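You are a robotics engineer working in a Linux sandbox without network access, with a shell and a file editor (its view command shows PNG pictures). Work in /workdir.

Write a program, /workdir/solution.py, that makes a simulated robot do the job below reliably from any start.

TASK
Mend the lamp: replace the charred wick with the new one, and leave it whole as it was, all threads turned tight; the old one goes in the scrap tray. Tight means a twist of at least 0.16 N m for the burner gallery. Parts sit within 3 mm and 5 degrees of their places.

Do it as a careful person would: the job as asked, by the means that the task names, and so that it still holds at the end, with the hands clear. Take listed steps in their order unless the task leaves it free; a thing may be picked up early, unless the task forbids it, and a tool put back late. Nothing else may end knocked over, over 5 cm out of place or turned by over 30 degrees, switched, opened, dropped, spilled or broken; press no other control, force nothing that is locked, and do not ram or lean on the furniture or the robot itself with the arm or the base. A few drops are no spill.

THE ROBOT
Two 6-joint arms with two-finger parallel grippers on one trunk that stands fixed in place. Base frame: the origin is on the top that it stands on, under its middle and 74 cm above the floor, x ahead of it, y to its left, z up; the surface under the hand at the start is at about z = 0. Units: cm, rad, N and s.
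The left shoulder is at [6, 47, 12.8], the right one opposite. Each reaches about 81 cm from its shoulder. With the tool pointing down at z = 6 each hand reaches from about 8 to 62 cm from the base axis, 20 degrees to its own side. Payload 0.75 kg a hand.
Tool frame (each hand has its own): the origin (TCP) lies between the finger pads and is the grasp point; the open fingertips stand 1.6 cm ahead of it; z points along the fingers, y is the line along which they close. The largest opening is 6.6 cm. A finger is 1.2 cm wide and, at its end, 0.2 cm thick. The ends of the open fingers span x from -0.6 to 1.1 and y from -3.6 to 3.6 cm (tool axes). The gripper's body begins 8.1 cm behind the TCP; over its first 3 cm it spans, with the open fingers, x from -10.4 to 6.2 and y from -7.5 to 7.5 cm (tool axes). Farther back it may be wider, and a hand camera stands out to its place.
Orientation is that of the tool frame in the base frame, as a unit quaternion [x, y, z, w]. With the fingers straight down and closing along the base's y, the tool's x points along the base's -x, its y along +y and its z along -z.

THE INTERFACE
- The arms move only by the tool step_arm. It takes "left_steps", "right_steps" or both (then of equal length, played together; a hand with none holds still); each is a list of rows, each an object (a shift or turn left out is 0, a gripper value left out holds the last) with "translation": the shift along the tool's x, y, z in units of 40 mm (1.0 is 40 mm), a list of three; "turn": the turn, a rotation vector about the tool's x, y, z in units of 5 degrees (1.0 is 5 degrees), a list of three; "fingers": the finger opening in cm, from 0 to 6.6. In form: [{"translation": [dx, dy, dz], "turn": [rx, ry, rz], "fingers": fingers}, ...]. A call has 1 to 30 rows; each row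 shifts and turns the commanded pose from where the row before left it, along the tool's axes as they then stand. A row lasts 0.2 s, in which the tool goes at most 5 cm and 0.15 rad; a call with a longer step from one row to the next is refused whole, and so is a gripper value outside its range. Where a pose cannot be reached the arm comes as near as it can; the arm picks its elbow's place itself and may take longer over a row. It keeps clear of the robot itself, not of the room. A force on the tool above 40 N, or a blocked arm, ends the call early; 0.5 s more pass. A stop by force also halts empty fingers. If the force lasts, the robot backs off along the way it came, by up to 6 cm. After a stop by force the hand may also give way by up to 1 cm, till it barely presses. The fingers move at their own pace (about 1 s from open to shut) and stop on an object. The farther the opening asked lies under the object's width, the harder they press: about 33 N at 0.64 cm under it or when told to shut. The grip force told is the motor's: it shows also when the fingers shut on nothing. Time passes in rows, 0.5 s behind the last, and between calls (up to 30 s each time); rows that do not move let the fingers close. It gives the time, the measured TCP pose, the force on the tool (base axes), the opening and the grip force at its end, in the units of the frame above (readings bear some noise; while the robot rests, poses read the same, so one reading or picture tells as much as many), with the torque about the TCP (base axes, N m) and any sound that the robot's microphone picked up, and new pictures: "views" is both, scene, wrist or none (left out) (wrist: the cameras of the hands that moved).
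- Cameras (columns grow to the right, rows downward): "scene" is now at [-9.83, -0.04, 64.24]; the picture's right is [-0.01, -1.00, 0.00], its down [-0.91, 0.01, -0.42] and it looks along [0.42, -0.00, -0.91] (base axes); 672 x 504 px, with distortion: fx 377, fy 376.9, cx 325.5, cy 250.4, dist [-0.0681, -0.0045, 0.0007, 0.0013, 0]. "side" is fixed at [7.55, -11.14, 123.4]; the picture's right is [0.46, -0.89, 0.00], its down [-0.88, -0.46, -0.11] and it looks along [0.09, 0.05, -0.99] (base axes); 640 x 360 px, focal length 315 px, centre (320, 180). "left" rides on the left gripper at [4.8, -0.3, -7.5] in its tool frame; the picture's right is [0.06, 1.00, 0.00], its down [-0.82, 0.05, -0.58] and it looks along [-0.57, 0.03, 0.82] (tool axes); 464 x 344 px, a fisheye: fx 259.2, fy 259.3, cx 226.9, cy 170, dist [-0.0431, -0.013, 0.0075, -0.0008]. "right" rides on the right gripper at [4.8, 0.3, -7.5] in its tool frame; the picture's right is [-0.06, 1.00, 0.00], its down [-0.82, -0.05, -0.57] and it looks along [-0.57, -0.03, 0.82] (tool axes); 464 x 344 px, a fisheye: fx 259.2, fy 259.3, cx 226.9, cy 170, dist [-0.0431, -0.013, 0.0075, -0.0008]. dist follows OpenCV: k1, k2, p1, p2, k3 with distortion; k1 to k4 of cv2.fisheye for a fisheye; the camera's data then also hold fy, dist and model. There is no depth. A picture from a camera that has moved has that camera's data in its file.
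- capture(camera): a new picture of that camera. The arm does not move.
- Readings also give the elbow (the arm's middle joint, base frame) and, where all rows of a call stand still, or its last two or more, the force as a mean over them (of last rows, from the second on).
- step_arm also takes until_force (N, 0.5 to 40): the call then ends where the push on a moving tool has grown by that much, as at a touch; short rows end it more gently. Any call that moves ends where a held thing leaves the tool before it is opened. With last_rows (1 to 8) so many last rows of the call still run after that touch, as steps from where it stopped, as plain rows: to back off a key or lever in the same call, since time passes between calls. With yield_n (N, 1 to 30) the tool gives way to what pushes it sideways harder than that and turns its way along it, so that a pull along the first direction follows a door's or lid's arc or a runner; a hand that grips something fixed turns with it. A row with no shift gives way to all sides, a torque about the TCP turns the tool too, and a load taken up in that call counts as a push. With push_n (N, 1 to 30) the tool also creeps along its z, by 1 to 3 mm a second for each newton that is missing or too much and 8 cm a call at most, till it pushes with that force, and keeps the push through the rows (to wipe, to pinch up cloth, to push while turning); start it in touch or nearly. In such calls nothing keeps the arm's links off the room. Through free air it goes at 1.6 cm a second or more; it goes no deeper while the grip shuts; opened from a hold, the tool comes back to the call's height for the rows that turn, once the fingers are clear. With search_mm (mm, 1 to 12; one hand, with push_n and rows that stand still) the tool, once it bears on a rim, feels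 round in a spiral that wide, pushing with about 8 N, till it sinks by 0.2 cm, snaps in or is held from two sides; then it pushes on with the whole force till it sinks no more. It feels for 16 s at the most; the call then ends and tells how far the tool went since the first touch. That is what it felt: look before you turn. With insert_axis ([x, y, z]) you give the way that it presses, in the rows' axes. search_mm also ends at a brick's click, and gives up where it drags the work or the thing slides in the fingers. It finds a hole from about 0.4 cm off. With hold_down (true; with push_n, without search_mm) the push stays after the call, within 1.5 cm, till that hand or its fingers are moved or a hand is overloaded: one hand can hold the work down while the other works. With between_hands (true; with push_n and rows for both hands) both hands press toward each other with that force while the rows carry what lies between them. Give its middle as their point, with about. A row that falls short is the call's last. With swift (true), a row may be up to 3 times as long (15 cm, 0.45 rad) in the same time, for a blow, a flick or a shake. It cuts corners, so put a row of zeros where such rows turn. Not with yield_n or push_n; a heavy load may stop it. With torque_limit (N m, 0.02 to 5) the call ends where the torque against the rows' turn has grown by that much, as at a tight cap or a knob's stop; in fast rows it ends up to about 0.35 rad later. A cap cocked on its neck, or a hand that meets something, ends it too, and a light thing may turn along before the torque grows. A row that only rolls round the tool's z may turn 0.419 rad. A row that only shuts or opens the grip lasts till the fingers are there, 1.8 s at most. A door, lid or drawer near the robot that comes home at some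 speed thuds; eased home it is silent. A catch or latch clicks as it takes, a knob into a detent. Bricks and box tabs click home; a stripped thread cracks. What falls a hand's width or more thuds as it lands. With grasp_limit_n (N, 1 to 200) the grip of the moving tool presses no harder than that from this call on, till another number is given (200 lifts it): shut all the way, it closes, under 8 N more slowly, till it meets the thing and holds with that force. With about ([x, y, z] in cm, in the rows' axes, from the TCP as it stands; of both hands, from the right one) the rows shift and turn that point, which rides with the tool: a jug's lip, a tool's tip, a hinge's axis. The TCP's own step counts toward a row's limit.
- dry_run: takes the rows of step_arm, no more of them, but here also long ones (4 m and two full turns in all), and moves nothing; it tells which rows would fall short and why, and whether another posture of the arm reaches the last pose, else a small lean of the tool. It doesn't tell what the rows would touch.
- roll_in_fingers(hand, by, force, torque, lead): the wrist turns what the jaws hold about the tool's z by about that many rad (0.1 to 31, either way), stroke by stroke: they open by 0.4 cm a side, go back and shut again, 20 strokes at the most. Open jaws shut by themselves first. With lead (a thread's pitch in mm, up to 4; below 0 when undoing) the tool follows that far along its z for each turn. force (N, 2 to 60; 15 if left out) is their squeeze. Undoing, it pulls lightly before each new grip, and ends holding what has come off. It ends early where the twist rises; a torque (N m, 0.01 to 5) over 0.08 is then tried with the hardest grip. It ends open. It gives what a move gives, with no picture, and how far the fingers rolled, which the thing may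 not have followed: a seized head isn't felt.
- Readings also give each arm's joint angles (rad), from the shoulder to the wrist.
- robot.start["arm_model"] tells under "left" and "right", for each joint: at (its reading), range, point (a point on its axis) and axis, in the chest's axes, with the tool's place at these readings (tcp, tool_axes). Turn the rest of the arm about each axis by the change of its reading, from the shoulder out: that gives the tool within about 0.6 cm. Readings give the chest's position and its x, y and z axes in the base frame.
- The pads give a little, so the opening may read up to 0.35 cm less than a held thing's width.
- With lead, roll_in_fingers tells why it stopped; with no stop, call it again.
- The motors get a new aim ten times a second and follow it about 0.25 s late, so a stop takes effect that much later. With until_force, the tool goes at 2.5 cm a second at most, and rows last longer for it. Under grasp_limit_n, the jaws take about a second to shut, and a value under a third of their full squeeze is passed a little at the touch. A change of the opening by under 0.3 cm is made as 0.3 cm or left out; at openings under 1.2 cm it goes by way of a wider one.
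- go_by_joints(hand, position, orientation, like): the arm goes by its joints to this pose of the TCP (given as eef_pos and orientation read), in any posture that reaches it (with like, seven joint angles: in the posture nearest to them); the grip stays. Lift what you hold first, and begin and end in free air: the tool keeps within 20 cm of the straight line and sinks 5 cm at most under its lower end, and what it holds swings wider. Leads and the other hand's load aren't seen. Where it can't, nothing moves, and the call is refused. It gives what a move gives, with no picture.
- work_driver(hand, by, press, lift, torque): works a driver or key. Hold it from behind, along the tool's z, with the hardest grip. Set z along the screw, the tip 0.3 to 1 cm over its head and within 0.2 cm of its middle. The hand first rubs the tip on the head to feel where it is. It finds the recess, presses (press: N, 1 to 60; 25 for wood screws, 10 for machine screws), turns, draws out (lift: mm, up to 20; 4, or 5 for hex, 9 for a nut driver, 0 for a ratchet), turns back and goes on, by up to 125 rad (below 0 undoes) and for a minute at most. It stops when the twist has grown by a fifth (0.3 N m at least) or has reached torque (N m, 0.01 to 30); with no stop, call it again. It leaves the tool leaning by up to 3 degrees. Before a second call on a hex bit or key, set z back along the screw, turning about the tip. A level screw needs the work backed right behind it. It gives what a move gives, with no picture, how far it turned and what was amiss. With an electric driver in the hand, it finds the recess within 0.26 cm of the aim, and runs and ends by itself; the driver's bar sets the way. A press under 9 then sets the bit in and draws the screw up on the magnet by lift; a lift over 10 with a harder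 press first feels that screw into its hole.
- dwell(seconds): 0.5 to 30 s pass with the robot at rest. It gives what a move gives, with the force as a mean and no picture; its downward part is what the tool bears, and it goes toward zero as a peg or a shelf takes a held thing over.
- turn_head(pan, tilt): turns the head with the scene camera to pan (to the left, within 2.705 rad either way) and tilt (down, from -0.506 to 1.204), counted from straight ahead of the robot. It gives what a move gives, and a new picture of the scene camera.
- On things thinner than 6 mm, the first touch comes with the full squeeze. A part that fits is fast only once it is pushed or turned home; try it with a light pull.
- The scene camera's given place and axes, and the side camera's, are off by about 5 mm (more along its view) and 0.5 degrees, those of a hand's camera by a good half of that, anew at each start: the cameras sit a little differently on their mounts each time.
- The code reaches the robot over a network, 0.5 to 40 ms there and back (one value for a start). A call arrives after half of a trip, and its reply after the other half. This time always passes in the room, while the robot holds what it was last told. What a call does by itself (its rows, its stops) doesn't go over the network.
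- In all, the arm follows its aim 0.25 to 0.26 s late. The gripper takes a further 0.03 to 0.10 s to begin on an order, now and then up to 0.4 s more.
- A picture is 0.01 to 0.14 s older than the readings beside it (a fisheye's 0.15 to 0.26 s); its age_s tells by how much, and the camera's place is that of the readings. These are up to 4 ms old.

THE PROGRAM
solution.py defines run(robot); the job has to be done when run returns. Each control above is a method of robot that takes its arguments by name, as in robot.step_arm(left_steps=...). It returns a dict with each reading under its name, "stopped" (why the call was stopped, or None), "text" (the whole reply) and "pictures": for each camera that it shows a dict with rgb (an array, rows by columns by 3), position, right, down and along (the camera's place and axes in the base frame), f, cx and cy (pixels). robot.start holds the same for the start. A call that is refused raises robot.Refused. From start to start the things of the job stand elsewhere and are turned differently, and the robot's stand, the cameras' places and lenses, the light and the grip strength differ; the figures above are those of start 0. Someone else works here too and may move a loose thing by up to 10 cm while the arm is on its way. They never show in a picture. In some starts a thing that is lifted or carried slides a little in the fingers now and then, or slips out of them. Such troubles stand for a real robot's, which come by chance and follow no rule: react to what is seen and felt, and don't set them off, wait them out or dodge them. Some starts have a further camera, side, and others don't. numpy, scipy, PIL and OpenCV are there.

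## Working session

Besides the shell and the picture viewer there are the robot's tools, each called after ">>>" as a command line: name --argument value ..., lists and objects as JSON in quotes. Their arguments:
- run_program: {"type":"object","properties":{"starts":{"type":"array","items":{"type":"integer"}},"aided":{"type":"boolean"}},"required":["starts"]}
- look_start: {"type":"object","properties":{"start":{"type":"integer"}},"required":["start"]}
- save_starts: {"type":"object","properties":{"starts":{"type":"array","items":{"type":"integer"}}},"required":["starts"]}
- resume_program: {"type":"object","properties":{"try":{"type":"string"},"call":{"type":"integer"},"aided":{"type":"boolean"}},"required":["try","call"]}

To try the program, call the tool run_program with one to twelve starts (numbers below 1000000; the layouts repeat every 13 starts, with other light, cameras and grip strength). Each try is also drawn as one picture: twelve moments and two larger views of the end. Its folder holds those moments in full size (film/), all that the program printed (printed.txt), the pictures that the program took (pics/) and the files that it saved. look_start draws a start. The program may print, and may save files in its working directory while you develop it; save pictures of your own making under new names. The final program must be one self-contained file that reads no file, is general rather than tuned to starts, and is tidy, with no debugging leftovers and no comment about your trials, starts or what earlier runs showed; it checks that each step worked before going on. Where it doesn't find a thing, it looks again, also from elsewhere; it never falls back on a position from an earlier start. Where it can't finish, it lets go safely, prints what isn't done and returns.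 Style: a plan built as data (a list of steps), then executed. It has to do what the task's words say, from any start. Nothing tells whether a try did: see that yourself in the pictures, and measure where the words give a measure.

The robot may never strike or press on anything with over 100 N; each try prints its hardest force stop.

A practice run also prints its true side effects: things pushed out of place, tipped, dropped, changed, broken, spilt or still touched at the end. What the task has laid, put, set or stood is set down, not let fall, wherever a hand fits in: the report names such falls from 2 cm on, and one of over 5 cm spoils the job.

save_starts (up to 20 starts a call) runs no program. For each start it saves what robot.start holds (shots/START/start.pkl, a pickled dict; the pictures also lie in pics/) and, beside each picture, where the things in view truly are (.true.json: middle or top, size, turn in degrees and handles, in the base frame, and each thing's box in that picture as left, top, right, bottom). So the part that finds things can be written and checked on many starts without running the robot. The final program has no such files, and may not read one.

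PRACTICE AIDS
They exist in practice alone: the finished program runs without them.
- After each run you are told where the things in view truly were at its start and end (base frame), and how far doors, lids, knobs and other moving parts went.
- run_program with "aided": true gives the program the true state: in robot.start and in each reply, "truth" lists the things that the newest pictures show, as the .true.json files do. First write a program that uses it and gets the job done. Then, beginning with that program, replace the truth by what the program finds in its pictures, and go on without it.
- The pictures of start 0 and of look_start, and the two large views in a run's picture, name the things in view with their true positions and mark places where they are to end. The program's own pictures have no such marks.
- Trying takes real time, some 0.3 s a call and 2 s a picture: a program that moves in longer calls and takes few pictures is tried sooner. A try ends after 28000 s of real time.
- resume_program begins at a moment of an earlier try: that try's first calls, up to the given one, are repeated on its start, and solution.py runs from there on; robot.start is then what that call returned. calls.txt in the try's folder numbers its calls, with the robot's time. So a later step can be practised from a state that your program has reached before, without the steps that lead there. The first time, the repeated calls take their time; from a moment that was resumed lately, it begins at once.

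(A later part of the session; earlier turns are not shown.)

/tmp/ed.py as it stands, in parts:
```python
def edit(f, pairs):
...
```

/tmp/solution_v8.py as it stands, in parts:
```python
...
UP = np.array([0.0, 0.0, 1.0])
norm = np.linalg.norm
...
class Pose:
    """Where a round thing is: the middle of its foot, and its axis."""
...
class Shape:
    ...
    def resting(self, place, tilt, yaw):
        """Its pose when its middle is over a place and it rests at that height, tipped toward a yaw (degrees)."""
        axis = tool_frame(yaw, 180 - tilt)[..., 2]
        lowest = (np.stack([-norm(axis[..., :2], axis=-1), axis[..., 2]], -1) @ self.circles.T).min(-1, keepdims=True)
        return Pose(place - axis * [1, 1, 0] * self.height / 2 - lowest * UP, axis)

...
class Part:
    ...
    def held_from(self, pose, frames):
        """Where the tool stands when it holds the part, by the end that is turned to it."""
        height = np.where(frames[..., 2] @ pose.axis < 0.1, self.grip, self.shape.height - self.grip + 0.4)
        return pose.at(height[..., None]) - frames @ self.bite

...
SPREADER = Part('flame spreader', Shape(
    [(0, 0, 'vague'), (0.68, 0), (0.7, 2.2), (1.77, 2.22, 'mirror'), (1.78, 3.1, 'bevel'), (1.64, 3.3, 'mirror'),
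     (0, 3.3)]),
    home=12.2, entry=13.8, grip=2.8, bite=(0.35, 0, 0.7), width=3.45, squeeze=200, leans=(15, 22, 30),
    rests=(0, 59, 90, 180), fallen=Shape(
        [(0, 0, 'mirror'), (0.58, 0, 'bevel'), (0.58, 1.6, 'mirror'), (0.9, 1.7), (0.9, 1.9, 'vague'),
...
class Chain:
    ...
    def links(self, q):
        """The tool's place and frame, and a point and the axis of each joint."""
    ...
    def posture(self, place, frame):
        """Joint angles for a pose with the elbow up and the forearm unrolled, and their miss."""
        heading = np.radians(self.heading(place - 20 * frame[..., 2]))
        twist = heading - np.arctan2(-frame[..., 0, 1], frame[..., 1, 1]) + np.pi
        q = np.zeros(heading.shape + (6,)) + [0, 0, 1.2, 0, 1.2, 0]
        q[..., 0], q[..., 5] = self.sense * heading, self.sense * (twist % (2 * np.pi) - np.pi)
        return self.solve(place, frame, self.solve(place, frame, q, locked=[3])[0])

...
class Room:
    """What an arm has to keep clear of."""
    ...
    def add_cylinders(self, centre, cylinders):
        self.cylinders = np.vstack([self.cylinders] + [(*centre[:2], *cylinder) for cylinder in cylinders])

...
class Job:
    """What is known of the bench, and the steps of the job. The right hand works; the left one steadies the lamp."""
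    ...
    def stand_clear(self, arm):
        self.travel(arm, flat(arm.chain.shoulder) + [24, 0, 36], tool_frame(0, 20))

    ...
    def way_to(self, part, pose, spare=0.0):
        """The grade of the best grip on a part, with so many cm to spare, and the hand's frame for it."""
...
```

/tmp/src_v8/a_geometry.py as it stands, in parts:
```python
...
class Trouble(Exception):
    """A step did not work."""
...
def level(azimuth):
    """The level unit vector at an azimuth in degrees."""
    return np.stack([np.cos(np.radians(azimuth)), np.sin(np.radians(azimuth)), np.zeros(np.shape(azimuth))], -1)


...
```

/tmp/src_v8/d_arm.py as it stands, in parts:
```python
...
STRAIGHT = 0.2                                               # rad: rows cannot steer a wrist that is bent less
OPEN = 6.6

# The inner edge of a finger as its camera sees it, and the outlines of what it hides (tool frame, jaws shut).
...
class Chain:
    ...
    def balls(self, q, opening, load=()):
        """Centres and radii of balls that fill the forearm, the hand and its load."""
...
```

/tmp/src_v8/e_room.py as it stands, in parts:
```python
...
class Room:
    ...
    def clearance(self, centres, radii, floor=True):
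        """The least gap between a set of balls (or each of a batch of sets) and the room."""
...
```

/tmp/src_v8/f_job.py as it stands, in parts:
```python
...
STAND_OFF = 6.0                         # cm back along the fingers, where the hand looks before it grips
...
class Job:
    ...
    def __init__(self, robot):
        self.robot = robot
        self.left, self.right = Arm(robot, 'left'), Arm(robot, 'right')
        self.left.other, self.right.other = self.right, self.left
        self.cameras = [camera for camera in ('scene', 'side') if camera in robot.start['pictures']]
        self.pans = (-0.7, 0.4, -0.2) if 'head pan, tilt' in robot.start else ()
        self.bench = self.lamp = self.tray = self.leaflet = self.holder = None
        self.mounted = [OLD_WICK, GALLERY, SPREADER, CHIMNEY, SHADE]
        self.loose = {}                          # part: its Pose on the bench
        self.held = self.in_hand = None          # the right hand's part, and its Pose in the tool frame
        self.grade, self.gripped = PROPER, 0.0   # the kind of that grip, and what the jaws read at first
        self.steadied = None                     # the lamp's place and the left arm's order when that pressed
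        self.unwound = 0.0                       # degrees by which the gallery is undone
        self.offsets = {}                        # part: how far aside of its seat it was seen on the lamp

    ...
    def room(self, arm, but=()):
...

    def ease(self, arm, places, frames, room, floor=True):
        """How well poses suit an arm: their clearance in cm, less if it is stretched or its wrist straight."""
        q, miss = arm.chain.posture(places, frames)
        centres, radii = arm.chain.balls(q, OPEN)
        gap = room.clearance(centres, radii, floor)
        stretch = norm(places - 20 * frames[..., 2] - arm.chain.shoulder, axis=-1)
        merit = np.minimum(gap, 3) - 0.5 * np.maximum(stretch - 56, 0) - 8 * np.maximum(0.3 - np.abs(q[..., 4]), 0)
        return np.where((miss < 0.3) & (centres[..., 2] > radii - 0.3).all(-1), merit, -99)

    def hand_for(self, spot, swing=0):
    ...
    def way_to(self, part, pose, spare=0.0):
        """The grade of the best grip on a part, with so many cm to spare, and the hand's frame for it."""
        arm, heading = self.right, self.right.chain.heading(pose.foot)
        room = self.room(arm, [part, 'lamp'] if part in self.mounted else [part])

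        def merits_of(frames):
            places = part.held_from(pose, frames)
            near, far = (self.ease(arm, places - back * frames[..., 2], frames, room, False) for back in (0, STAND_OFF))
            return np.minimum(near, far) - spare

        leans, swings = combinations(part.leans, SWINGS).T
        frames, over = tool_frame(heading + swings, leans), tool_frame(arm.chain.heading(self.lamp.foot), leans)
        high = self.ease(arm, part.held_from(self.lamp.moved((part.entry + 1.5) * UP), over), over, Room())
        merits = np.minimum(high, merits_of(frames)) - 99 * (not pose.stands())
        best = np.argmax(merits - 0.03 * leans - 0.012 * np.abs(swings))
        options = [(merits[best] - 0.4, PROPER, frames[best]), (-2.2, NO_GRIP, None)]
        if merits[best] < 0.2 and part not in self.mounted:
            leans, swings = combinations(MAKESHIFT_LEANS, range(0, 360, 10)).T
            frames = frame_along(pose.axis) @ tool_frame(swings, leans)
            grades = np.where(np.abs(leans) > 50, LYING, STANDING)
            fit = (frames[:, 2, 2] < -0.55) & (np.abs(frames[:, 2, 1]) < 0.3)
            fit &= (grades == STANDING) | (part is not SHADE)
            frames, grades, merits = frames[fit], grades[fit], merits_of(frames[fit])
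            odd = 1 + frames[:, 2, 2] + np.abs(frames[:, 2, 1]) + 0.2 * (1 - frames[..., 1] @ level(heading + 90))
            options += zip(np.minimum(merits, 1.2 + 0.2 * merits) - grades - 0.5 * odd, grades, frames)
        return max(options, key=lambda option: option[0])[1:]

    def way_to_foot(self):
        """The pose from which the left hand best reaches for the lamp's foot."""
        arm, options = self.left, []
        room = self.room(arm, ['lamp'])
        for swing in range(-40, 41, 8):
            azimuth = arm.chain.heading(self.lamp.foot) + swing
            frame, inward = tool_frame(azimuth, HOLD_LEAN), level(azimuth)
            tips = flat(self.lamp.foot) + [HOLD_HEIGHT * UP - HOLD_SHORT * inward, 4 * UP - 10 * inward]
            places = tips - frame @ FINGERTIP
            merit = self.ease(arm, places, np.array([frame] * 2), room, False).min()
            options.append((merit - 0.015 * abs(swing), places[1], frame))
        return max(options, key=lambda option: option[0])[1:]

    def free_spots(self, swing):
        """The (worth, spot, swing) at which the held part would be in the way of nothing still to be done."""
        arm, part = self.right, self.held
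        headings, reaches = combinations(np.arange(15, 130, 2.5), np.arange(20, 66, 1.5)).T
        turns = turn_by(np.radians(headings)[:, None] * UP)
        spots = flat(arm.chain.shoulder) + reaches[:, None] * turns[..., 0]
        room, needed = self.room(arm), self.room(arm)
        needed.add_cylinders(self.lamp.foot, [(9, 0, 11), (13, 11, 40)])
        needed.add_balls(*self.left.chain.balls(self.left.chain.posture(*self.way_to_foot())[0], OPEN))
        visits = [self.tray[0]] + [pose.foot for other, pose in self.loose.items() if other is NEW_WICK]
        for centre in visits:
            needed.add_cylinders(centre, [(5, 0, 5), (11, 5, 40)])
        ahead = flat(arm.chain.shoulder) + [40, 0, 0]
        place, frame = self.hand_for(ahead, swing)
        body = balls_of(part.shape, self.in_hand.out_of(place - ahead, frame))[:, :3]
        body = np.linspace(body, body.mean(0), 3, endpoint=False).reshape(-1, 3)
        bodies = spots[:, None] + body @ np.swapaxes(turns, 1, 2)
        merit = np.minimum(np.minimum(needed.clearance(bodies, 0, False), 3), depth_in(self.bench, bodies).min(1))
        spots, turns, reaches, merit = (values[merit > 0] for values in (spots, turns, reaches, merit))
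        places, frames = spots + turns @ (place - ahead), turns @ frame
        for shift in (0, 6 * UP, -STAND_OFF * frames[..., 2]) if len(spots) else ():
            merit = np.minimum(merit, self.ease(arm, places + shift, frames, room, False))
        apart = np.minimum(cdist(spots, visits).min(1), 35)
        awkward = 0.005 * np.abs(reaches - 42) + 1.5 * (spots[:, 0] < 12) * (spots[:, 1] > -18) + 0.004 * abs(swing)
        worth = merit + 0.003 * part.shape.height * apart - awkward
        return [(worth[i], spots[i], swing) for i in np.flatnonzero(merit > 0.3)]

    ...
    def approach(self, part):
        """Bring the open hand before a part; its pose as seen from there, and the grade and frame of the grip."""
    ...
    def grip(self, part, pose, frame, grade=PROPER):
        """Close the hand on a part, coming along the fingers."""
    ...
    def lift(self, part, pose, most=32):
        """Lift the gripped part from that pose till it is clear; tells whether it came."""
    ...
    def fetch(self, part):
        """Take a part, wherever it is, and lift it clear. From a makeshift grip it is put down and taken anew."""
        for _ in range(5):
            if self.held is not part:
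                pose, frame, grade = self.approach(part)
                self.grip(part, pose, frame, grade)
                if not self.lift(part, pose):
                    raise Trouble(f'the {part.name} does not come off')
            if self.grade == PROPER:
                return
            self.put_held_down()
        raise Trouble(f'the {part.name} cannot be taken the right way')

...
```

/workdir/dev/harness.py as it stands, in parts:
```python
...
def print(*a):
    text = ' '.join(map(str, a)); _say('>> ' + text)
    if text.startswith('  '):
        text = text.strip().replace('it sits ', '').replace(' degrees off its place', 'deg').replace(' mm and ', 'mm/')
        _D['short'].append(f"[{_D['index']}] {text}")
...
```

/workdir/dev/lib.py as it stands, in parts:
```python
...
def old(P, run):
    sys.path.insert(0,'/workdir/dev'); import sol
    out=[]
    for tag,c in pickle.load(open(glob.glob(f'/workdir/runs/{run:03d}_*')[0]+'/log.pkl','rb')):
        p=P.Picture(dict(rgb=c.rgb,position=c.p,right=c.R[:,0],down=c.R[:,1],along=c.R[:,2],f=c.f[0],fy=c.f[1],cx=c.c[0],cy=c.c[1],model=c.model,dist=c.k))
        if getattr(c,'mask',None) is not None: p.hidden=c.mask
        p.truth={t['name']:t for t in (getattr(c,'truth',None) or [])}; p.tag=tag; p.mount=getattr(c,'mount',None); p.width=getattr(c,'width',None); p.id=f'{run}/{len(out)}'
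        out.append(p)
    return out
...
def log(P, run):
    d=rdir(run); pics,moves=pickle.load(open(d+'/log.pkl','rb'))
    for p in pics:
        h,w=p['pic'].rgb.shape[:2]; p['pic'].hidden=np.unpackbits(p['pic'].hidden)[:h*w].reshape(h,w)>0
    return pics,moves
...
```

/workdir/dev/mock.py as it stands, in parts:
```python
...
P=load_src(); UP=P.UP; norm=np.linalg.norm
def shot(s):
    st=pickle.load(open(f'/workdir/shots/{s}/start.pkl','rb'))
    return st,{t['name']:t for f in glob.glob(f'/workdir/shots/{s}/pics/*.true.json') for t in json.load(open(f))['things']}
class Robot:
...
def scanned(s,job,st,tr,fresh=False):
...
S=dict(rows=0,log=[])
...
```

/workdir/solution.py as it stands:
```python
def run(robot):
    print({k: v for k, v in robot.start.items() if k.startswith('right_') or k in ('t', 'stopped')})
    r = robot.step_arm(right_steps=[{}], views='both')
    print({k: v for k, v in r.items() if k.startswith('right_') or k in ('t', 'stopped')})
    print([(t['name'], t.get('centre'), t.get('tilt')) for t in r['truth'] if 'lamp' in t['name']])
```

>>> resume_program --try "059_start122" --call 903 --aided true

```text
start 122: the program ran to its end; ended at 1493 s after 1 calls; force stops 1, the hardest at 40 N; side effects: none; picture: runs/061_start122/film.png
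truly, at the start (base frame, cm): lamp base middle [16.0, 3.3, 7.0], turned -95.0 degrees; new wick middle [0.8, -15.4, 1.8], turned -84.0 degrees; lamp chimney middle [16.0, 3.3, 17.9], turned -95.0 degrees; lamp shade middle [16.0, 3.3, 17.3], turned -95.0 degrees; burner gallery middle [16.0, 3.3, 11.2], turned -95.0 degrees; flame spreader middle [16.0, 3.3, 13.9], turned -95.0 degrees; scrap top [14.1, -19.5, 0.4], turned -61.0 degrees; scrap tray middle [14.1, -19.5, 1.1], turned -61.0 degrees; leaflet middle [39.4, -35.1, 13.3], turned -103.0 degrees; wooden holder middle [16.4, 31.2, 0.8], turned -94.0 degrees
truly, at the end (base frame, cm): lamp base middle [16.3, 2.7, 7.0], turned -94.0 degrees; new wick middle [16.4, 2.7, 12.2], turned -35.0 degrees; lamp chimney middle [16.3, 2.7, 17.9], turned -94.0 degrees; lamp shade middle [16.3, 3.1, 17.7], turned -94.0 degrees; burner gallery middle [16.3, 2.7, 11.2], turned -149.0 degrees; flame spreader middle [16.3, 2.7, 13.9], turned -92.0 degrees; charred wick middle [14.1, -19.4, 2.2], turned -101.0 degrees; scrap top [14.1, -19.5, 0.4], turned -61.0 degrees; scrap tray middle [14.1, -19.5, 1.1], turned -61.0 degrees; wooden holder middle [16.4, 31.2, 0.8], turned -94.0 degrees
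{'stopped': None, 't': 1492.2, 'right_eef_pos': [15.96, 1.37, 26.41], 'right_orientation': [-0.605, 0.722, 0.219, 0.253], 'right_contact_force': [-0.2, -4.3, -0.3], 'right_mean force': [-0.17, -2.93, 0.9], 'right_torque': [0.17, 0.05, 0.0], 'right_gripper_width': 6.59, 'right_finger_force': 0.0, 'right_joint angles': [1.354, 0.03, 0.0, 1.564, 0.047, 0.867, -0.059], 'right_elbow': [7.5, -40.29, 42.59]}
{'stopped': None, 't': 1493.0, 'right_eef_pos': [15.96, 1.37, 26.4], 'right_orientation': [-0.606, 0.722, 0.218, 0.252], 'right_contact_force': [-0.1, -3.8, 0.4], 'right_mean force': [-0.59, -3.72, 0.11], 'right_torque': [0.13, 0.03, -0.04], 'right_gripper_width': 6.59, 'right_finger_force': 0.0, 'right_joint angles': [1.354, 0.03, 0.0, 1.564, 0.045, 0.869, -0.059], 'right_elbow': [7.5, -40.29, 42.59]}
[('lamp base', [16.3, 2.7, 7.0], 0), ('lamp chimney', [16.3, 2.7, 17.9], 0), ('lamp shade', [16.3, 3.1, 17.7], 5)]
```

>>> resume_program --try "059_start122" --call 892 --aided true

```text
start 122: the program ran to its end; ended at 1479 s after 1 calls; force stops 0; side effects: ol shade is still touched; picture: runs/062_start122/film.png
truly, at the start (base frame, cm): lamp base middle [16.0, 3.3, 7.0], turned -95.0 degrees; new wick middle [0.8, -15.4, 1.8], turned -84.0 degrees; lamp chimney middle [16.0, 3.3, 17.9], turned -95.0 degrees; lamp shade middle [16.0, 3.3, 17.3], turned -95.0 degrees; burner gallery middle [16.0, 3.3, 11.2], turned -95.0 degrees; flame spreader middle [16.0, 3.3, 13.9], turned -95.0 degrees; scrap top [14.1, -19.5, 0.4], turned -61.0 degrees; scrap tray middle [14.1, -19.5, 1.1], turned -61.0 degrees; leaflet middle [39.4, -35.1, 13.3], turned -103.0 degrees; wooden holder middle [16.4, 31.2, 0.8], turned -94.0 degrees
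truly, at the end (base frame, cm): lamp base middle [16.1, 2.7, 7.0], turned -96.0 degrees; new wick middle [16.2, 2.7, 12.2], turned -39.0 degrees; lamp chimney middle [16.1, 2.7, 17.9], turned -93.0 degrees; lamp shade middle [16.2, 2.5, 17.3], turned -91.0 degrees; burner gallery middle [16.1, 2.7, 11.2], turned -151.0 degrees; flame spreader middle [16.1, 2.7, 13.9], turned -94.0 degrees; charred wick middle [14.1, -19.4, 2.2], turned -101.0 degrees; scrap top [14.1, -19.5, 0.4], turned -61.0 degrees; scrap tray middle [14.1, -19.5, 1.1], turned -61.0 degrees; wooden holder middle [16.4, 31.2, 0.8], turned -94.0 degrees
{'stopped': None, 't': 1477.9, 'right_eef_pos': [16.13, 2.05, 22.35], 'right_orientation': [-0.614, 0.736, 0.187, 0.216], 'right_contact_force': [-0.7, -6.3, -2.4], 'right_mean force': [-1.19, -5.33, -1.58], 'right_torque': [0.19, 0.0, 0.1], 'right_gripper_width': 5.66, 'right_finger_force': 18.9, 'right_joint angles': [1.356, 0.115, 0.0, 1.552, 0.037, 0.899, -0.049], 'right_elbow': [8.0, -37.89, 41.89]}
{'stopped': None, 't': 1478.6, 'right_eef_pos': [16.13, 2.05, 22.34], 'right_orientation': [-0.614, 0.736, 0.186, 0.216], 'right_contact_force': [-0.6, -5.7, -1.6], 'right_mean force': [-1.11, -5.67, -1.92], 'right_torque': [0.15, -0.01, 0.05], 'right_gripper_width': 5.66, 'right_finger_force': 19.0, 'right_joint angles': [1.356, 0.115, 0.0, 1.552, 0.037, 0.899, -0.049], 'right_elbow': [8.0, -37.89, 41.89]}
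[('lamp base', [16.1, 2.7, 7.0], 0), ('lamp chimney', [16.1, 2.7, 17.9], 0), ('lamp shade', [16.2, 2.5, 17.3], 0)]
```

>>> resume_program --try "059_start122" --call 894 --aided true

```text
start 122: the program ran to its end; ended at 1481 s after 1 calls; force stops 1, the hardest at 40 N; side effects: ol shade is still touched; picture: runs/063_start122/film.png
truly, at the start (base frame, cm): lamp base middle [16.0, 3.3, 7.0], turned -95.0 degrees; new wick middle [0.8, -15.4, 1.8], turned -84.0 degrees; lamp chimney middle [16.0, 3.3, 17.9], turned -95.0 degrees; lamp shade middle [16.0, 3.3, 17.3], turned -95.0 degrees; burner gallery middle [16.0, 3.3, 11.2], turned -95.0 degrees; flame spreader middle [16.0, 3.3, 13.9], turned -95.0 degrees; scrap top [14.1, -19.5, 0.4], turned -61.0 degrees; scrap tray middle [14.1, -19.5, 1.1], turned -61.0 degrees; leaflet middle [39.4, -35.1, 13.3], turned -103.0 degrees; wooden holder middle [16.4, 31.2, 0.8], turned -94.0 degrees
truly, at the end (base frame, cm): lamp base middle [16.3, 2.7, 7.0], turned -94.0 degrees; lamp chimney middle [16.3, 2.7, 17.9], turned -93.0 degrees; lamp shade middle [16.2, 2.5, 17.5], turned -95.0 degrees; flame spreader middle [16.3, 2.7, 13.9], turned -92.0 degrees; charred wick middle [14.1, -19.4, 2.2], turned -101.0 degrees; scrap top [14.1, -19.5, 0.4], turned -61.0 degrees; scrap tray middle [14.1, -19.5, 1.1], turned -61.0 degrees; wooden holder middle [16.4, 31.2, 0.8], turned -94.0 degrees
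{'stopped': 'stopped in row 3 (right hand): the force on the tool passed its limit at 40 N (the readings are from after the stop); the commanded pose is now the measured one', 't': 1480.4, 'right_eef_pos': [16.14, 2.07, 22.44], 'right_orientation': [-0.614, 0.735, 0.187, 0.219], 'right_contact_force': [-0.3, -3.2, -1.0], 'right_mean force': [-1.07, -0.25, -1.72], 'right_torque': [-0.04, -0.01, 0.06], 'right_gripper_width': 5.69, 'right_finger_force': 20.6, 'right_joint angles': [1.358, 0.112, 0.0, 1.555, 0.031, 0.892, -0.047], 'right_elbow': [8.0, -37.99, 41.99]}
{'stopped': None, 't': 1481.2, 'right_eef_pos': [16.14, 2.08, 22.43], 'right_orientation': [-0.614, 0.735, 0.187, 0.219], 'right_contact_force': [-0.1, -1.9, 0.0], 'right_mean force': [-0.4, -2.63, -0.45], 'right_torque': [-0.08, -0.02, 0.01], 'right_gripper_width': 5.69, 'right_finger_force': 20.6, 'right_joint angles': [1.358, 0.112, 0.0, 1.555, 0.031, 0.892, -0.047], 'right_elbow': [8.0, -37.99, 41.99]}
[('lamp base', [16.3, 2.7, 7.0], 0), ('lamp chimney', [16.3, 2.7, 17.9], 0), ('lamp shade', [16.2, 2.5, 17.5], 1)]
```

>>> resume_program --try "059_start122" --call 893 --aided true

```text
start 122: the program ran to its end; ended at 1480 s after 1 calls; force stops 0; side effects: ol shade is still touched; picture: runs/064_start122/film.png
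truly, at the start (base frame, cm): lamp base middle [16.0, 3.3, 7.0], turned -95.0 degrees; new wick middle [0.8, -15.4, 1.8], turned -84.0 degrees; lamp chimney middle [16.0, 3.3, 17.9], turned -95.0 degrees; lamp shade middle [16.0, 3.3, 17.3], turned -95.0 degrees; burner gallery middle [16.0, 3.3, 11.2], turned -95.0 degrees; flame spreader middle [16.0, 3.3, 13.9], turned -95.0 degrees; scrap top [14.1, -19.5, 0.4], turned -61.0 degrees; scrap tray middle [14.1, -19.5, 1.1], turned -61.0 degrees; leaflet middle [39.4, -35.1, 13.3], turned -103.0 degrees; wooden holder middle [16.4, 31.2, 0.8], turned -94.0 degrees
truly, at the end (base frame, cm): lamp base middle [16.1, 2.7, 7.0], turned -96.0 degrees; lamp chimney middle [16.1, 2.8, 17.9], turned -93.0 degrees; lamp shade middle [16.2, 2.7, 17.3], turned -91.0 degrees; flame spreader middle [16.1, 2.7, 13.9], turned -94.0 degrees; charred wick middle [14.1, -19.4, 2.2], turned -101.0 degrees; scrap top [14.1, -19.5, 0.4], turned -61.0 degrees; scrap tray middle [14.1, -19.5, 1.1], turned -61.0 degrees; wooden holder middle [16.4, 31.2, 0.8], turned -94.0 degrees
{'stopped': None, 't': 1479.0, 'right_eef_pos': [16.16, 2.17, 22.29], 'right_orientation': [-0.614, 0.735, 0.188, 0.219], 'right_contact_force': [1.5, 4.0, 7.3], 'right_mean force': [0.83, 3.86, 7.28], 'right_torque': [-0.25, 0.07, 0.13], 'right_gripper_width': 5.66, 'right_finger_force': 18.9, 'right_joint angles': [1.356, 0.115, 0.0, 1.557, 0.035, 0.885, -0.049], 'right_elbow': [8.0, -37.89, 41.89]}
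{'stopped': None, 't': 1479.8, 'right_eef_pos': [16.16, 2.17, 22.29], 'right_orientation': [-0.614, 0.734, 0.189, 0.22], 'right_contact_force': [1.6, 4.3, 7.8], 'right_mean force': [1.11, 4.52, 7.61], 'right_torque': [-0.28, 0.04, 0.08], 'right_gripper_width': 5.66, 'right_finger_force': 19.0, 'right_joint angles': [1.356, 0.113, 0.0, 1.557, 0.035, 0.885, -0.049], 'right_elbow': [8.0, -37.89, 41.89]}
[('lamp base', [16.1, 2.7, 7.0], 0), ('lamp chimney', [16.1, 2.8, 17.9], 0), ('lamp shade', [16.2, 2.7, 17.3], 0)]
```

```bash
cd /workdir && cp /tmp/solution_v8.py solution.py && cat > dev/t30.py <<'EOF'
"""makeshift grips on fallen parts: wrist bend along the final approach"""
from mock import *
st,tr=shot(26); job=P.Job(Robot(st)); scanned(26,job,st,tr); S['job']=job; S['quiet']=1
for a in (job.left,job.right): job.stand_clear(a)
job.mounted=[P.NEW_WICK,P.GALLERY]; job.loose={P.SHADE:P.Pose(np.array([38.9,-1,0]),UP),P.CHIMNEY:P.Pose(np.array([-3.6,-30.3,0]),UP)}
print(job.lamp.foot,job.leaflet,job.tray)
def show(part,pose):
    job.loose[part]=pose; g,f=job.way_to(part,pose)
    if f is None: return g,None
    pl=part.held_from(pose,f); q=np.array([job.right.chain.posture(pl-b*f[:,2],f)[0] for b in (6,2.5,0)])
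    return g,np.degrees(q[:,4]).round(),f[:,2].round(2)
for yaw in range(-130,-50,10):
    for tilt in (90,-90):
        pose=P.SPREADER.shape.resting(np.array([24.1,-31.6,0]),90,yaw if tilt>0 else yaw+180); print(yaw,pose.axis.round(2),show(P.SPREADER,pose))
EOF
cd dev && python t30.py
```

```text
[17.51 -0.46  0.  ] [array([ 30.05, -36.5 ,   0.  ]), np.float64(-103.5)] [array([ 11.2, -23.2,   0. ]), 272]
-130 [-0.64 -0.77  0.  ] (np.int64(2), array([61., 52., 46.]), array([-0.,  0., -1.]))
-130 [0.64 0.77 0.  ] (np.int64(2), array([60., 52., 46.]), array([ 0.13, -0.11, -0.98]))
-120 [-0.5  -0.87  0.  ] (np.int64(1), array([ 55.,  44., -38.]), array([ 0.21,  0.62, -0.75]))
-120 [0.5  0.87 0.  ] (np.int64(1), array([95., 89., 84.]), array([-0.21, -0.62, -0.75]))
-110 [-0.34 -0.94  0.  ] (np.int64(1), array([ 54.,  42., -35.]), array([ 0.22,  0.6 , -0.77]))
-110 [0.34 0.94 0.  ] (np.int64(1), array([93., 87., 82.]), array([-0.09, -0.65, -0.75]))
-100 [-0.17 -0.98  0.  ] (np.int64(1), array([58., 48., 42.]), array([ 0.11,  0.63, -0.77]))
-100 [0.17 0.98 0.  ] (np.int64(1), array([93., 86., 81.]), array([-0.11, -0.63, -0.77]))
-90 [ 0. -1.  0.] (np.int64(1), array([58., 48., 42.]), array([ 0.13,  0.64, -0.75]))
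-90 [0. 1. 0.] (np.int64(1), array([94., 87., 83.]), array([-0.13, -0.64, -0.75]))
-80 [ 0.17 -0.98  0.  ] (np.int64(1), array([62., 53., 48.]), array([ 0.02,  0.66, -0.75]))
-80 [-0.17  0.98  0.  ] (np.int64(1), array([91., 85., 80.]), array([-0.02, -0.66, -0.75]))
-70 [ 0.34 -0.94  0.  ] (np.int64(1), array([66., 58., 52.]), array([-0.09,  0.65, -0.75]))
-70 [-0.34  0.94  0.  ] (np.int64(1), array([89., 82., 77.]), array([ 0.09, -0.65, -0.75]))
-60 [ 0.5  -0.87  0.  ] (np.int64(2), array([60., 52., 46.]), array([ 0.,  0., -1.]))
-60 [-0.5   0.87  0.  ] (np.int64(1), array([85., 79., 74.]), array([ 0.21, -0.62, -0.75]))
```

```bash
cd /workdir && cat > /tmp/e5.py <<'EOF'
import sys; sys.path.insert(0,'/workdir/dev')
from ed import edit
edit('f_job.py',[
('''    def ease(self, arm, places, frames, room, floor=True):
        """How well poses suit an arm: their clearance in cm, less if it is stretched or its wrist straight."""
        q, miss = arm.chain.posture(places, frames)
        centres, radii = arm.chain.balls(q, OPEN)
        gap = room.clearance(centres, radii, floor)
        stretch = norm(places - 20 * frames[..., 2] - arm.chain.shoulder, axis=-1)
        merit = np.minimum(gap, 3) - 0.5 * np.maximum(stretch - 56, 0) - 8 * np.maximum(0.3 - np.abs(q[..., 4]), 0)
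        return np.where((miss < 0.3) & (centres[..., 2] > radii - 0.3).all(-1), merit, -99)
''','''    def ease(self, arm, places, frames, room, shifts=()):
        """How well poses suit an arm: their clearance in cm, less if it is stretched or its wrist straight.

        Poses close over the bench come with the shifts that lead to them, on which the wrist must not flip."""
        places = np.array([places + shift for shift in (0, *shifts)])
        q, miss = arm.chain.posture(places, frames)
        centres, radii = arm.chain.balls(q, OPEN)
        gap = room.clearance(centres, radii, not shifts)
        stretch = norm(places - 20 * frames[..., 2] - arm.chain.shoulder, axis=-1)
        merit = np.minimum(gap, 3) - 0.5 * np.maximum(stretch - 56, 0) - 8 * np.maximum(0.3 - np.abs(q[..., 4]), 0)
        steady = (np.abs(q[..., 3]) < FOREARM_ROLL) & (np.abs(q[..., 4]) > STRAIGHT) & (q[..., 4] * q[0, ..., 4] > 0)
        fit = (miss < 0.3) & (centres[..., 2] > radii - 0.3).all(-1) & (steady | (not shifts))
        return np.where(fit, merit, -99).min(0)
'''),
('''            places = part.held_from(pose, frames)
            near, far = (self.ease(arm, places - back * frames[..., 2], frames, room, False) for back in (0, STAND_OFF))
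            return np.minimum(near, far) - spare
''','''            return self.ease(arm, part.held_from(pose, frames), frames, room, [-STAND_OFF * frames[..., 2]]) - spare
'''),
('''            odd = 1 + frames[:, 2, 2] + np.abs(frames[:, 2, 1]) + 0.2 * (1 - frames[..., 1] @ level(heading + 90))
''','''            odd = 1 + frames[:, 2, 2] + np.abs(frames[:, 2, 1]) + 0.2 * (1 - frames[..., 1] @ level(heading + 90))
            odd += 2 * ((frames * self.failed).sum((1, 2)) > 2.85)
'''),
('''            merit = self.ease(arm, places, np.array([frame] * 2), room, False).min()
''','''            merit = self.ease(arm, places[0], frame, room, [places[1] - places[0]])
'''),
('''        for shift in (0, 6 * UP, -STAND_OFF * frames[..., 2]) if len(spots) else ():
            merit = np.minimum(merit, self.ease(arm, places + shift, frames, room, False))
''','''        if len(spots):
            merit = np.minimum(merit, self.ease(arm, places, frames, room, [6 * UP, -STAND_OFF * frames[..., 2]]))
'''),
('''                pose, frame, grade = self.approach(part)
                self.grip(part, pose, frame, grade)
                if not self.lift(part, pose):
                    raise Trouble(f'the {part.name} does not come off')
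''','''                pose, frame, grade = self.approach(part)
                self.failed = frame
                self.grip(part, pose, frame, grade)
                if not self.lift(part, pose):
                    raise Trouble(f'the {part.name} does not come off')
                self.failed = np.zeros((3, 3))
'''),
('''        self.steadied = None                     # the lamp's''','''        self.failed = np.zeros((3, 3))           # the hand's frame in the last grip, if that did not succeed
        self.steadied = None                     # the lamp's'''),
])
edit('d_arm.py',[('''OPEN = 6.6
''','''FOREARM_ROLL = 1.35                                          # rad: beyond this the wrist may flip over
OPEN = 6.6
''')])
EOF
cat dev/ed.py; python /tmp/e5.py; cd dev; cat >> t30.py <<'EOF'
print(np.degrees(job.right.chain.range).round())
EOF
python t30.py; cat x3.py; grep -n "def drop\|^def \|^for" t2[0-8].py | head -20
```

```text
def edit(f, pairs):
    p='/workdir/src/'+f; s=open(p).read()
    for a,b in pairs:
        if isinstance(a,tuple):
            i=s.index(a[0]); j=s.index(a[1],i); s=s[:i]+b+s[j:]
        else:
            assert s.count(a)==1,(f,a,s.count(a)); s=s.replace(a,b)
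    open(p,'w').write(s)
[17.51 -0.46  0.  ] [array([ 30.05, -36.5 ,   0.  ]), np.float64(-103.5)] [array([ 11.2, -23.2,   0. ]), 272]
_travel = Job.travel
def _travel_dropping(self, arm, place, frame):
    if 'rng' not in _D:
        st = self.robot.start; _D['rng'] = rng = np.random.default_rng(int(abs(st['right_eef_pos'][0]) * 1000 + abs(st['left_eef_pos'][1]) * 77) + SALT)
        _D['todo'] = set(rng.choice(STEPS, COUNT, replace=False).tolist())
    if arm is self.right and self.held and _D['index'] in _D['todo'] and norm(flat(place - arm.pose()[0])) > 10:
        _D['todo'].discard(_D['index']); part = self.held
        path = eased_path(arm.q, self.route_to(arm, place, frame), 2.5); places = arm.chain.pose(np.array(path))[0]
        far = norm(places - arm.pose()[0], axis=1); ok = far > min(_D['rng'].uniform(5, 20), far.max() * .9)
        if part is GALLERY: ok &= norm((places - self.lamp.foot)[:, :2], axis=1) > 12
        if ok.any():
            arm.follow(path[:max(1, int(np.argmax(ok)))]); print(f'  INJECT {part.name} at {self.pose_of(part).foot.round()}')
            arm.send([{'fingers': 6.6}]); arm.send([{}] * 3); arm.jaws(0); raise Trouble('dropped')
    _travel(self, arm, place, frame)
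Job.travel = _travel_dropping
_search = Job.search_for
def _search_logged(self, part):
    n = len(_D['pics'])
    try: _search(self, part)
    finally:
        name = _TN.get(part.name, part.name); t = next((p['truth'][name] for p in _D['pics'][n:][::-1] if name in p['truth']), None); pose = self.pose_of(part)
        print(f"  search {len(_D['pics']) - n} pics: {part.middle(pose).round(1)} t{pose.tilt():.0f} true {t and (t['centre'], t['tilt'])}")
Job.search_for = _search_logged
SALT, COUNT, STEPS = 0, 2, [3, 4, 6, 8, 9, 10, 11, 13, 15, 16]
t20.py:7:for pic in (P.Picture(st['pictures']['scene']), pics[0]['pic']):
t21.py:4:def truth(s):
t22.py:5:def find_sheet(picture, centre, radius, width=42, length=29.7, slope=63.3):
t23.py:6:for s in sorted(int(a) for a in os.listdir('/workdir/shots'))[::2]:
t23.py:9:for length,slope in ((29.7,63.3),(29.7,60),(30.5,60),(31,58),(32,56),(29.7,57),(28.5,63)):
t24.py:3:for s in sorted(int(a) for a in os.listdir('/workdir/shots')):
t25.py:3:for s in (58,62,69,70,72):
t26.py:3:def pic(run,k,opening):
t27.py:3:for s in (58,61,62,63,64,65,66,69,70,72):
t28.py:2:def rough(p,s):
t28.py:6:for run,k,px,h,op in (('55/107',697,(310,272),1.6,6.6),('55/107',699,(320,265),1.6,6.6),('55/105',705,(345,255),1.6,6.6),('55/106',703,(150,270),1.6,6.6),('55/107',206,(236,250),3,6.6),('55/107',706,(235,200),None,3.4)):
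t28.py:10:for d in sorted(glob.glob('/workdir/runs/0[45]*/log.pkl')):Traceback (most recent call last):
  File "/workdir/dev/t30.py", line 14, in <module>
    pose=P.SPREADER.shape.resting(np.array([24.1,-31.6,0]),90,yaw if tilt>0 else yaw+180); print(yaw,pose.axis.round(2),show(P.SPREADER,pose))
                                                                                                                        ~~~~^^^^^^^^^^^^^^^^^
  File "/workdir/dev/t30.py", line 8, in show
    job.loose[part]=pose; g,f=job.way_to(part,pose)
                              ~~~~~~~~~~^^^^^^^^^^^
  File "/workdir/dev/mock.py", line 52, in way
    g,f=_way(s,part,pose,*a)
        ~~~~^^^^^^^^^^^^^^^^
  File "/workdir/src/f_job.py", line 307, in way_to
    high = self.ease(arm, part.held_from(self.lamp.moved((part.entry + 1.5) * UP), over), over, Room())
  File "/workdir/src/f_job.py", line 278, in ease
    q, miss = arm.chain.posture(places, frames)
              ~~~~~~~~~~~~~~~~~^^^^^^^^^^^^^^^^
  File "/workdir/src/d_arm.py", line 84, in posture
    return self.solve(place, frame, self.solve(place, frame, q, locked=[3])[0])
                                    ~~~~~~~~~~^^^^^^^^^^^^^^^^^^^^^^^^^^^^^
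  File "/workdir/src/d_arm.py", line 68, in solve
    miss = np.concatenate([place - tcp, 20 * turn_of(frame @ np.swapaxes(tool, -1, -2))], -1)
                                             ~~~~~~~^^^^^^^^^^^^^^^^^^^^^^^^^^^^^^^^^^^
  File "/workdir/src/a_geometry.py", line 27, in turn_of
    return Rotation.from_matrix(matrix).as_rotvec()
           ~~~~~~~~~~~~~~~~~~~~^^^^^^^^
  File "scipy/spatial/transform/_rotation.pyx", line 1128, in scipy.spatial.transform._rotation.Rotation.from_matrix
ValueError: Expected `matrix` to have shape (3, 3) or (N, 3, 3), got (1, 33, 3, 3)
```

```bash
cd /workdir && sed -n 10,40p src/a_geometry.py && python - <<'EOF'
import sys; sys.path.insert(0,'/workdir/dev')
from ed import edit
edit('a_geometry.py',[('''    return Rotation.from_matrix(matrix).as_rotvec()
''','''    return Rotation.from_matrix(matrix.reshape(-1, 3, 3)).as_rotvec().reshape(matrix.shape[:-1])
''')])
EOF
cd dev && python t30.py
```

```text
from scipy.spatial.transform import Rotation

UP = np.array([0.0, 0.0, 1.0])
norm = np.linalg.norm


class Trouble(Exception):
    """A step did not work."""


# ---------------------------------------------------------------- geometry

def turn_by(vector):
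    return Rotation.from_rotvec(vector).as_matrix()


def turn_of(matrix):
    return Rotation.from_matrix(matrix).as_rotvec()


def turn_onto(a, b):
    """The least rotation that takes the unit vector a to b."""
    c = np.cross(a, b)
    return turn_by(c * np.arctan2(norm(c), a @ b) / max(norm(c), 1e-12))


def degrees_between(a, b):
    return np.degrees(np.arctan2(norm(np.cross(a, b)), a @ b))


def level(azimuth):
[17.51 -0.46  0.  ] [array([ 30.05, -36.5 ,   0.  ]), np.float64(-103.5)] [array([ 11.2, -23.2,   0. ]), 272]
-130 [-0.64 -0.77  0.  ] (np.int64(2), array([61., 52., 46.]), array([-0.,  0., -1.]))
-130 [0.64 0.77 0.  ] (np.int64(2), array([60., 52., 46.]), array([ 0.13, -0.11, -0.98]))
-120 [-0.5  -0.87  0.  ] (np.int64(2), array([77., 70., 65.]), array([-0.03, -0.38, -0.93]))
-120 [0.5  0.87 0.  ] (np.int64(1), array([95., 89., 84.]), array([-0.21, -0.62, -0.75]))
-110 [-0.34 -0.94  0.  ] (np.int64(1), array([60., 50., 44.]), array([ 0.09,  0.65, -0.75]))
-110 [0.34 0.94 0.  ] (np.int64(1), array([93., 87., 82.]), array([-0.09, -0.65, -0.75]))
-100 [-0.17 -0.98  0.  ] (np.int64(1), array([58., 48., 42.]), array([ 0.11,  0.63, -0.77]))
-100 [0.17 0.98 0.  ] (np.int64(1), array([93., 86., 81.]), array([-0.11, -0.63, -0.77]))
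-90 [ 0. -1.  0.] (np.int64(1), array([58., 48., 42.]), array([ 0.13,  0.64, -0.75]))
-90 [0. 1. 0.] (np.int64(1), array([94., 87., 83.]), array([-0.13, -0.64, -0.75]))
-80 [ 0.17 -0.98  0.  ] (np.int64(1), array([62., 53., 48.]), array([ 0.02,  0.66, -0.75]))
-80 [-0.17  0.98  0.  ] (np.int64(1), array([91., 85., 80.]), array([-0.02, -0.66, -0.75]))
-70 [ 0.34 -0.94  0.  ] (np.int64(1), array([66., 58., 52.]), array([-0.09,  0.65, -0.75]))
-70 [-0.34  0.94  0.  ] (np.int64(1), array([89., 82., 77.]), array([ 0.09, -0.65, -0.75]))
-60 [ 0.5  -0.87  0.  ] (np.int64(2), array([60., 52., 46.]), array([ 0.,  0., -1.]))
-60 [-0.5   0.87  0.  ] (np.int64(1), array([85., 79., 74.]), array([ 0.21, -0.62, -0.75]))
[[-175.  175.]
 [-104.   70.]
 [   2.  178.]
 [-175.  175.]
 [-105.  126.]
 [-175.  175.]]
```

```bash
cd /workdir && cat > solution.py <<'EOF'
def run(robot):
    print({k: v for k, v in robot.start.items() if k.startswith('right_') or k in ('t', 'stopped') or 'reach' in k})
    print(robot.start['text'][:700])
    for rows in ([{'translation': [0, 0, 0.25]}] * 4, [{'translation': [0, 0, -0.25]}] * 6):
        print(robot.dry_run(right_steps=rows)['text'][:700])
EOF
```

```text
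(no output)
```

>>> resume_program --try "059_start117" --call 779 --aided true

```text
start 117: the program ran to its end; ended at 1499 s after 2 calls; force stops 0; side effects: none; picture: runs/065_start117/film.png
truly, at the start (base frame, cm): lamp base middle [17.8, -1.2, 7.0], turned -109.0 degrees; new wick middle [1.2, -15.1, 1.8], turned -102.0 degrees; lamp chimney middle [17.8, -1.2, 17.9], turned -109.0 degrees; lamp shade middle [17.8, -1.2, 17.3], turned -109.0 degrees; burner gallery middle [17.8, -1.2, 11.2], turned -109.0 degrees; flame spreader middle [17.8, -1.2, 13.9], turned -109.0 degrees; scrap top [10.9, -23.5, 0.4], turned -89.0 degrees; leaflet middle [38.3, -39.1, 13.3], turned -102.0 degrees; scrap tray middle [10.9, -23.5, 1.1], turned -89.0 degrees
truly, at the end (base frame, cm): lamp base middle [17.8, -1.0, 7.0], turned -109.0 degrees; new wick middle [17.7, -0.9, 12.2], turned -169.0 degrees; lamp chimney middle [-3.6, -30.3, 6.8], turned -64.0 degrees; lamp shade middle [38.9, -1.0, 4.1], turned -132.0 degrees; burner gallery middle [17.8, -1.0, 11.2], turned -129.0 degrees; flame spreader middle [24.1, -31.6, 1.8], turned -3.0 degrees; charred wick middle [11.3, -23.5, 2.2], turned -108.0 degrees; scrap top [10.9, -23.5, 0.4], turned -89.0 degrees; leaflet middle [38.3, -39.1, 13.3], turned -102.0 degrees; scrap tray middle [10.9, -23.5, 1.1], turned -89.0 degrees
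{'stopped': None, 't': 1498.7, 'right_eef_pos': [21.77, -35.11, 4.65], 'right_orientation': [0.737, -0.621, -0.145, -0.223], 'right_contact_force': [3.2, -0.6, 3.2], 'right_torque': [-0.05, 0.1, 0.02], 'right_gripper_width': 6.59, 'right_finger_force': 0.0, 'right_joint angles': [0.119, -0.429, 0.0, 2.765, 0.75, 0.817, -2.152], 'right_elbow': [-1.01, -47.79, 42.6], 'right hand out of reach, approached as far as the arm can': "row 12 (row 12: the arm would meet the robot's body; short by 0.3 cm and 0.017 rad)"}
t: 1498.7
left_eef_pos: [29.99, 47.1, 35.82]
left_orientation: [0.03, 0.985, 0.0, 0.171]
left_contact_force: [0.2, -0.5, 0.5]
left_torque: [0.02, 0.03, 0.02]
left_gripper_width: 6.59
left_finger_force: 0.1
left_joint angles: [-0.021, -0.524, 0.0, 1.651, 0.019, 1.67, -0.077]
left_elbow: [-3.81, 46.8, 41.82]
right_eef_pos: [21.77, -35.11, 4.65]
right_orientation: [0.737, -0.621, -0.145, -0.223]
right_contact_force: [3.2, -0.6, 3.2]
right_torque: [-0.05, 0.1, 0.02]
right_gripper_width: 6.59
right_finger_force: 0.0
right_joint angles: [0.119, -0.429, 0.0, 2.765, 0.75, 0.817, -2.152]
right_elbow: [-1.01, -47.79, 42.6]
right hand out of reach, approached as far as the arm can: row 12 (row 12: the 
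right hand would fall short: row 1, 2, 3, 4 (row 1: the arm would meet the robot's body; short by 0.4 cm and 0.0 rad; no clear posture reaches the last pose from here; it does with the tool turned by [-0.262, -0.035, -0.035] rad about the base axes)
right hand would fall short: row 1, 2, 3, 4, 5, 6 (row 1: the arm would meet the robot's body; short by 1.0 cm and 0.0 rad; another posture of the arm reaches the last pose)
```

```bash
cd /workdir && cp /tmp/solution_v8.py solution.py && cat > dev/t31.py <<'EOF'
from mock import *
np.set_printoptions(precision=1,suppress=True,linewidth=200)
st,tr=shot(26); job=P.Job(Robot(st)); ch=job.right.chain
q=np.array([0.119,-0.429,2.765,0.75,0.817,-2.152])
tcp,tool,pts,ax=ch.links(q); print(tcp,pts,sep='\n')
c,r=ch.balls(q,6.6); room=P.Room(); room.add_cylinders(ch.shoulder,P.ARM_STAND)
def seg(c,a,b):
    t=np.clip((c-a)@(b-a)/((b-a)@(b-a)),0,1); return norm(c-a-t[...,None]*(b-a),axis=-1)
for ci,ri in zip(c[10:],r[10:]): print(tool.T@(ci-tcp),ci,ri,'stand',room.clearance(ci[None],ri,False).round(1),'upper',(seg(ci,pts[1],pts[2])-ri).round(1))
# what all logged moves reached
rows=[]
for d in sorted(glob.glob('/workdir/runs/0[456]*/log.pkl')):
    run=d.split('/')[-2]; run=f"{int(run[:3])}/{run.split('start')[1]}"
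    try: _,moves=log(P,run)
    except Exception: continue
    Q=np.array([m['q'] for m in moves if m['side']=='right'])
    if not len(Q): continue
    c,r=ch.balls(Q,6.6); g=room.clearance(c[:,:-6],r[:-6],False); i=g.argmin(); rows.append((round(g[i],1),run,np.degrees(Q[i]).round().tolist(),round(np.degrees(Q[:,2].max()))))
for x in sorted(rows)[:14]: print(x)
EOF
cd dev && python t31.py; grep -l "falls short\|no way there" ../runs/*/printed.txt | tr '\n' ' '
```

```text
[ 21.7 -35.1   4.6]
[[  6.  -47.    8. ]
 [  6.  -47.   12.8]
 [ -1.  -47.8  42.6]
 [ 13.3 -46.1  28.7]
 [ 20.5 -45.3  21.8]
 [ 21.1 -40.   12.8]]
[-0.3 -5.8 -8.7] [ 26.8 -38.6  13.1] 2.1 stand 13.4 upper 20.4
[-0.3 -3.  -8.7] [ 24.1 -38.9  12.7] 2.1 stand 10.7 upper 17.7
[-0.3 -0.  -8.7] [ 21.1 -39.3  12.3] 2.1 stand 7.9 upper 14.9
[-0.3  3.  -8.7] [ 18.2 -39.7  11.8] 2.1 stand 5.1 upper 12.2
[-0.3  5.8 -8.7] [ 15.4 -40.   11.4] 2.1 stand 2.6 upper 9.7
[ 4.7 -1.  -8.4] [ 23.1 -43.3   9.7] 1.8 stand 7.9 upper 15.9
[ 4.7  1.  -8.4] [ 21.1 -43.5   9.4] 1.8 stand 6.6 upper 14.1
[  3.8  -0.  -10.5] [ 21.8 -43.7  11.8] 2.0 stand 7.1 upper 14.2
[ -5.   -0.  -11.5] [ 20.1 -36.7  17. ] 2.7 stand 7.7 upper 15.2
[ -8.2   0.  -11.5] [ 19.5 -34.   18.5] 2.7 stand 9.1 upper 16.8
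[ -0.  -0. -13.] [ 20.9 -41.7  15.8] 3.8 stand 5.0 upper 12.3
[ -0.   -0.  -16.5] [ 20.7 -43.5  18.8] 3.8 stand 4.5 upper 12.3
[ -0.  -0. -20.] [ 20.5 -45.3  21.8] 3.8 stand 5.2 upper 12.5
[-12.   18.3 -40.5] [ -1.  -47.8  42.6] 4.5 stand 21.1 upper -4.5
[-10.   15.2 -37. ] [  2.6 -47.4  39. ] 4.5 stand 17.5 upper -1.7
[ -7.9  12.1 -33.5] [  6.3 -47.   35.5] 4.5 stand 14.0 upper 1.0
[ -5.9   9.  -30. ] [  9.9 -46.5  32. ] 4.5 stand 10.5 upper 3.8
[ -3.8   5.9 -26.6] [ 13.6 -46.1  28.4] 4.5 stand 7.0 upper 6.6
[ -1.8   2.7 -23.1] [ 17.2 -45.7  24.9] 4.5 stand 4.5 upper 9.3
(np.float64(0.6), '44/20', [65.0, -47.0, 154.0, 1.0, 58.0, -7.0], 160)
(np.float64(1.1), '50/43', [95.0, 23.0, 70.0, -19.0, 89.0, -49.0], 122)
(np.float64(2.0), '46/3', [91.0, 2.0, 129.0, 28.0, 26.0, -50.0], 133)
(np.float64(2.0), '50/49', [54.0, -25.0, 165.0, -82.0, -25.0, 52.0], 165)
(np.float64(2.2), '50/41', [112.0, -43.0, 153.0, 6.0, 53.0, -3.0], 159)
(np.float64(2.3), '53/62', [33.0, -42.0, 152.0, -2.0, 54.0, 0.0], 158)
(np.float64(2.3), '53/64', [121.0, -43.0, 153.0, 2.0, 53.0, -0.0], 158)
(np.float64(2.4), '50/42', [97.0, 4.0, 132.0, -3.0, 15.0, 1.0], 155)
(np.float64(2.4), '50/51', [114.0, 2.0, 90.0, -8.0, 90.0, 96.0], 157)
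(np.float64(2.5), '44/23', [121.0, 7.0, 121.0, -39.0, 40.0, 78.0], 158)
(np.float64(2.5), '50/46', [71.0, -42.0, 147.0, 1.0, 64.0, -5.0], 147)
(np.float64(2.5), '53/58', [103.0, 3.0, 121.0, 8.0, 47.0, -25.0], 157)
(np.float64(2.5), '53/68', [97.0, 4.0, 132.0, -4.0, 15.0, 2.0], 137)
(np.float64(2.6), '41/6', [102.0, -2.0, 120.0, 7.0, 53.0, -25.0], 155)
../runs/059_start117/printed.txt 
```

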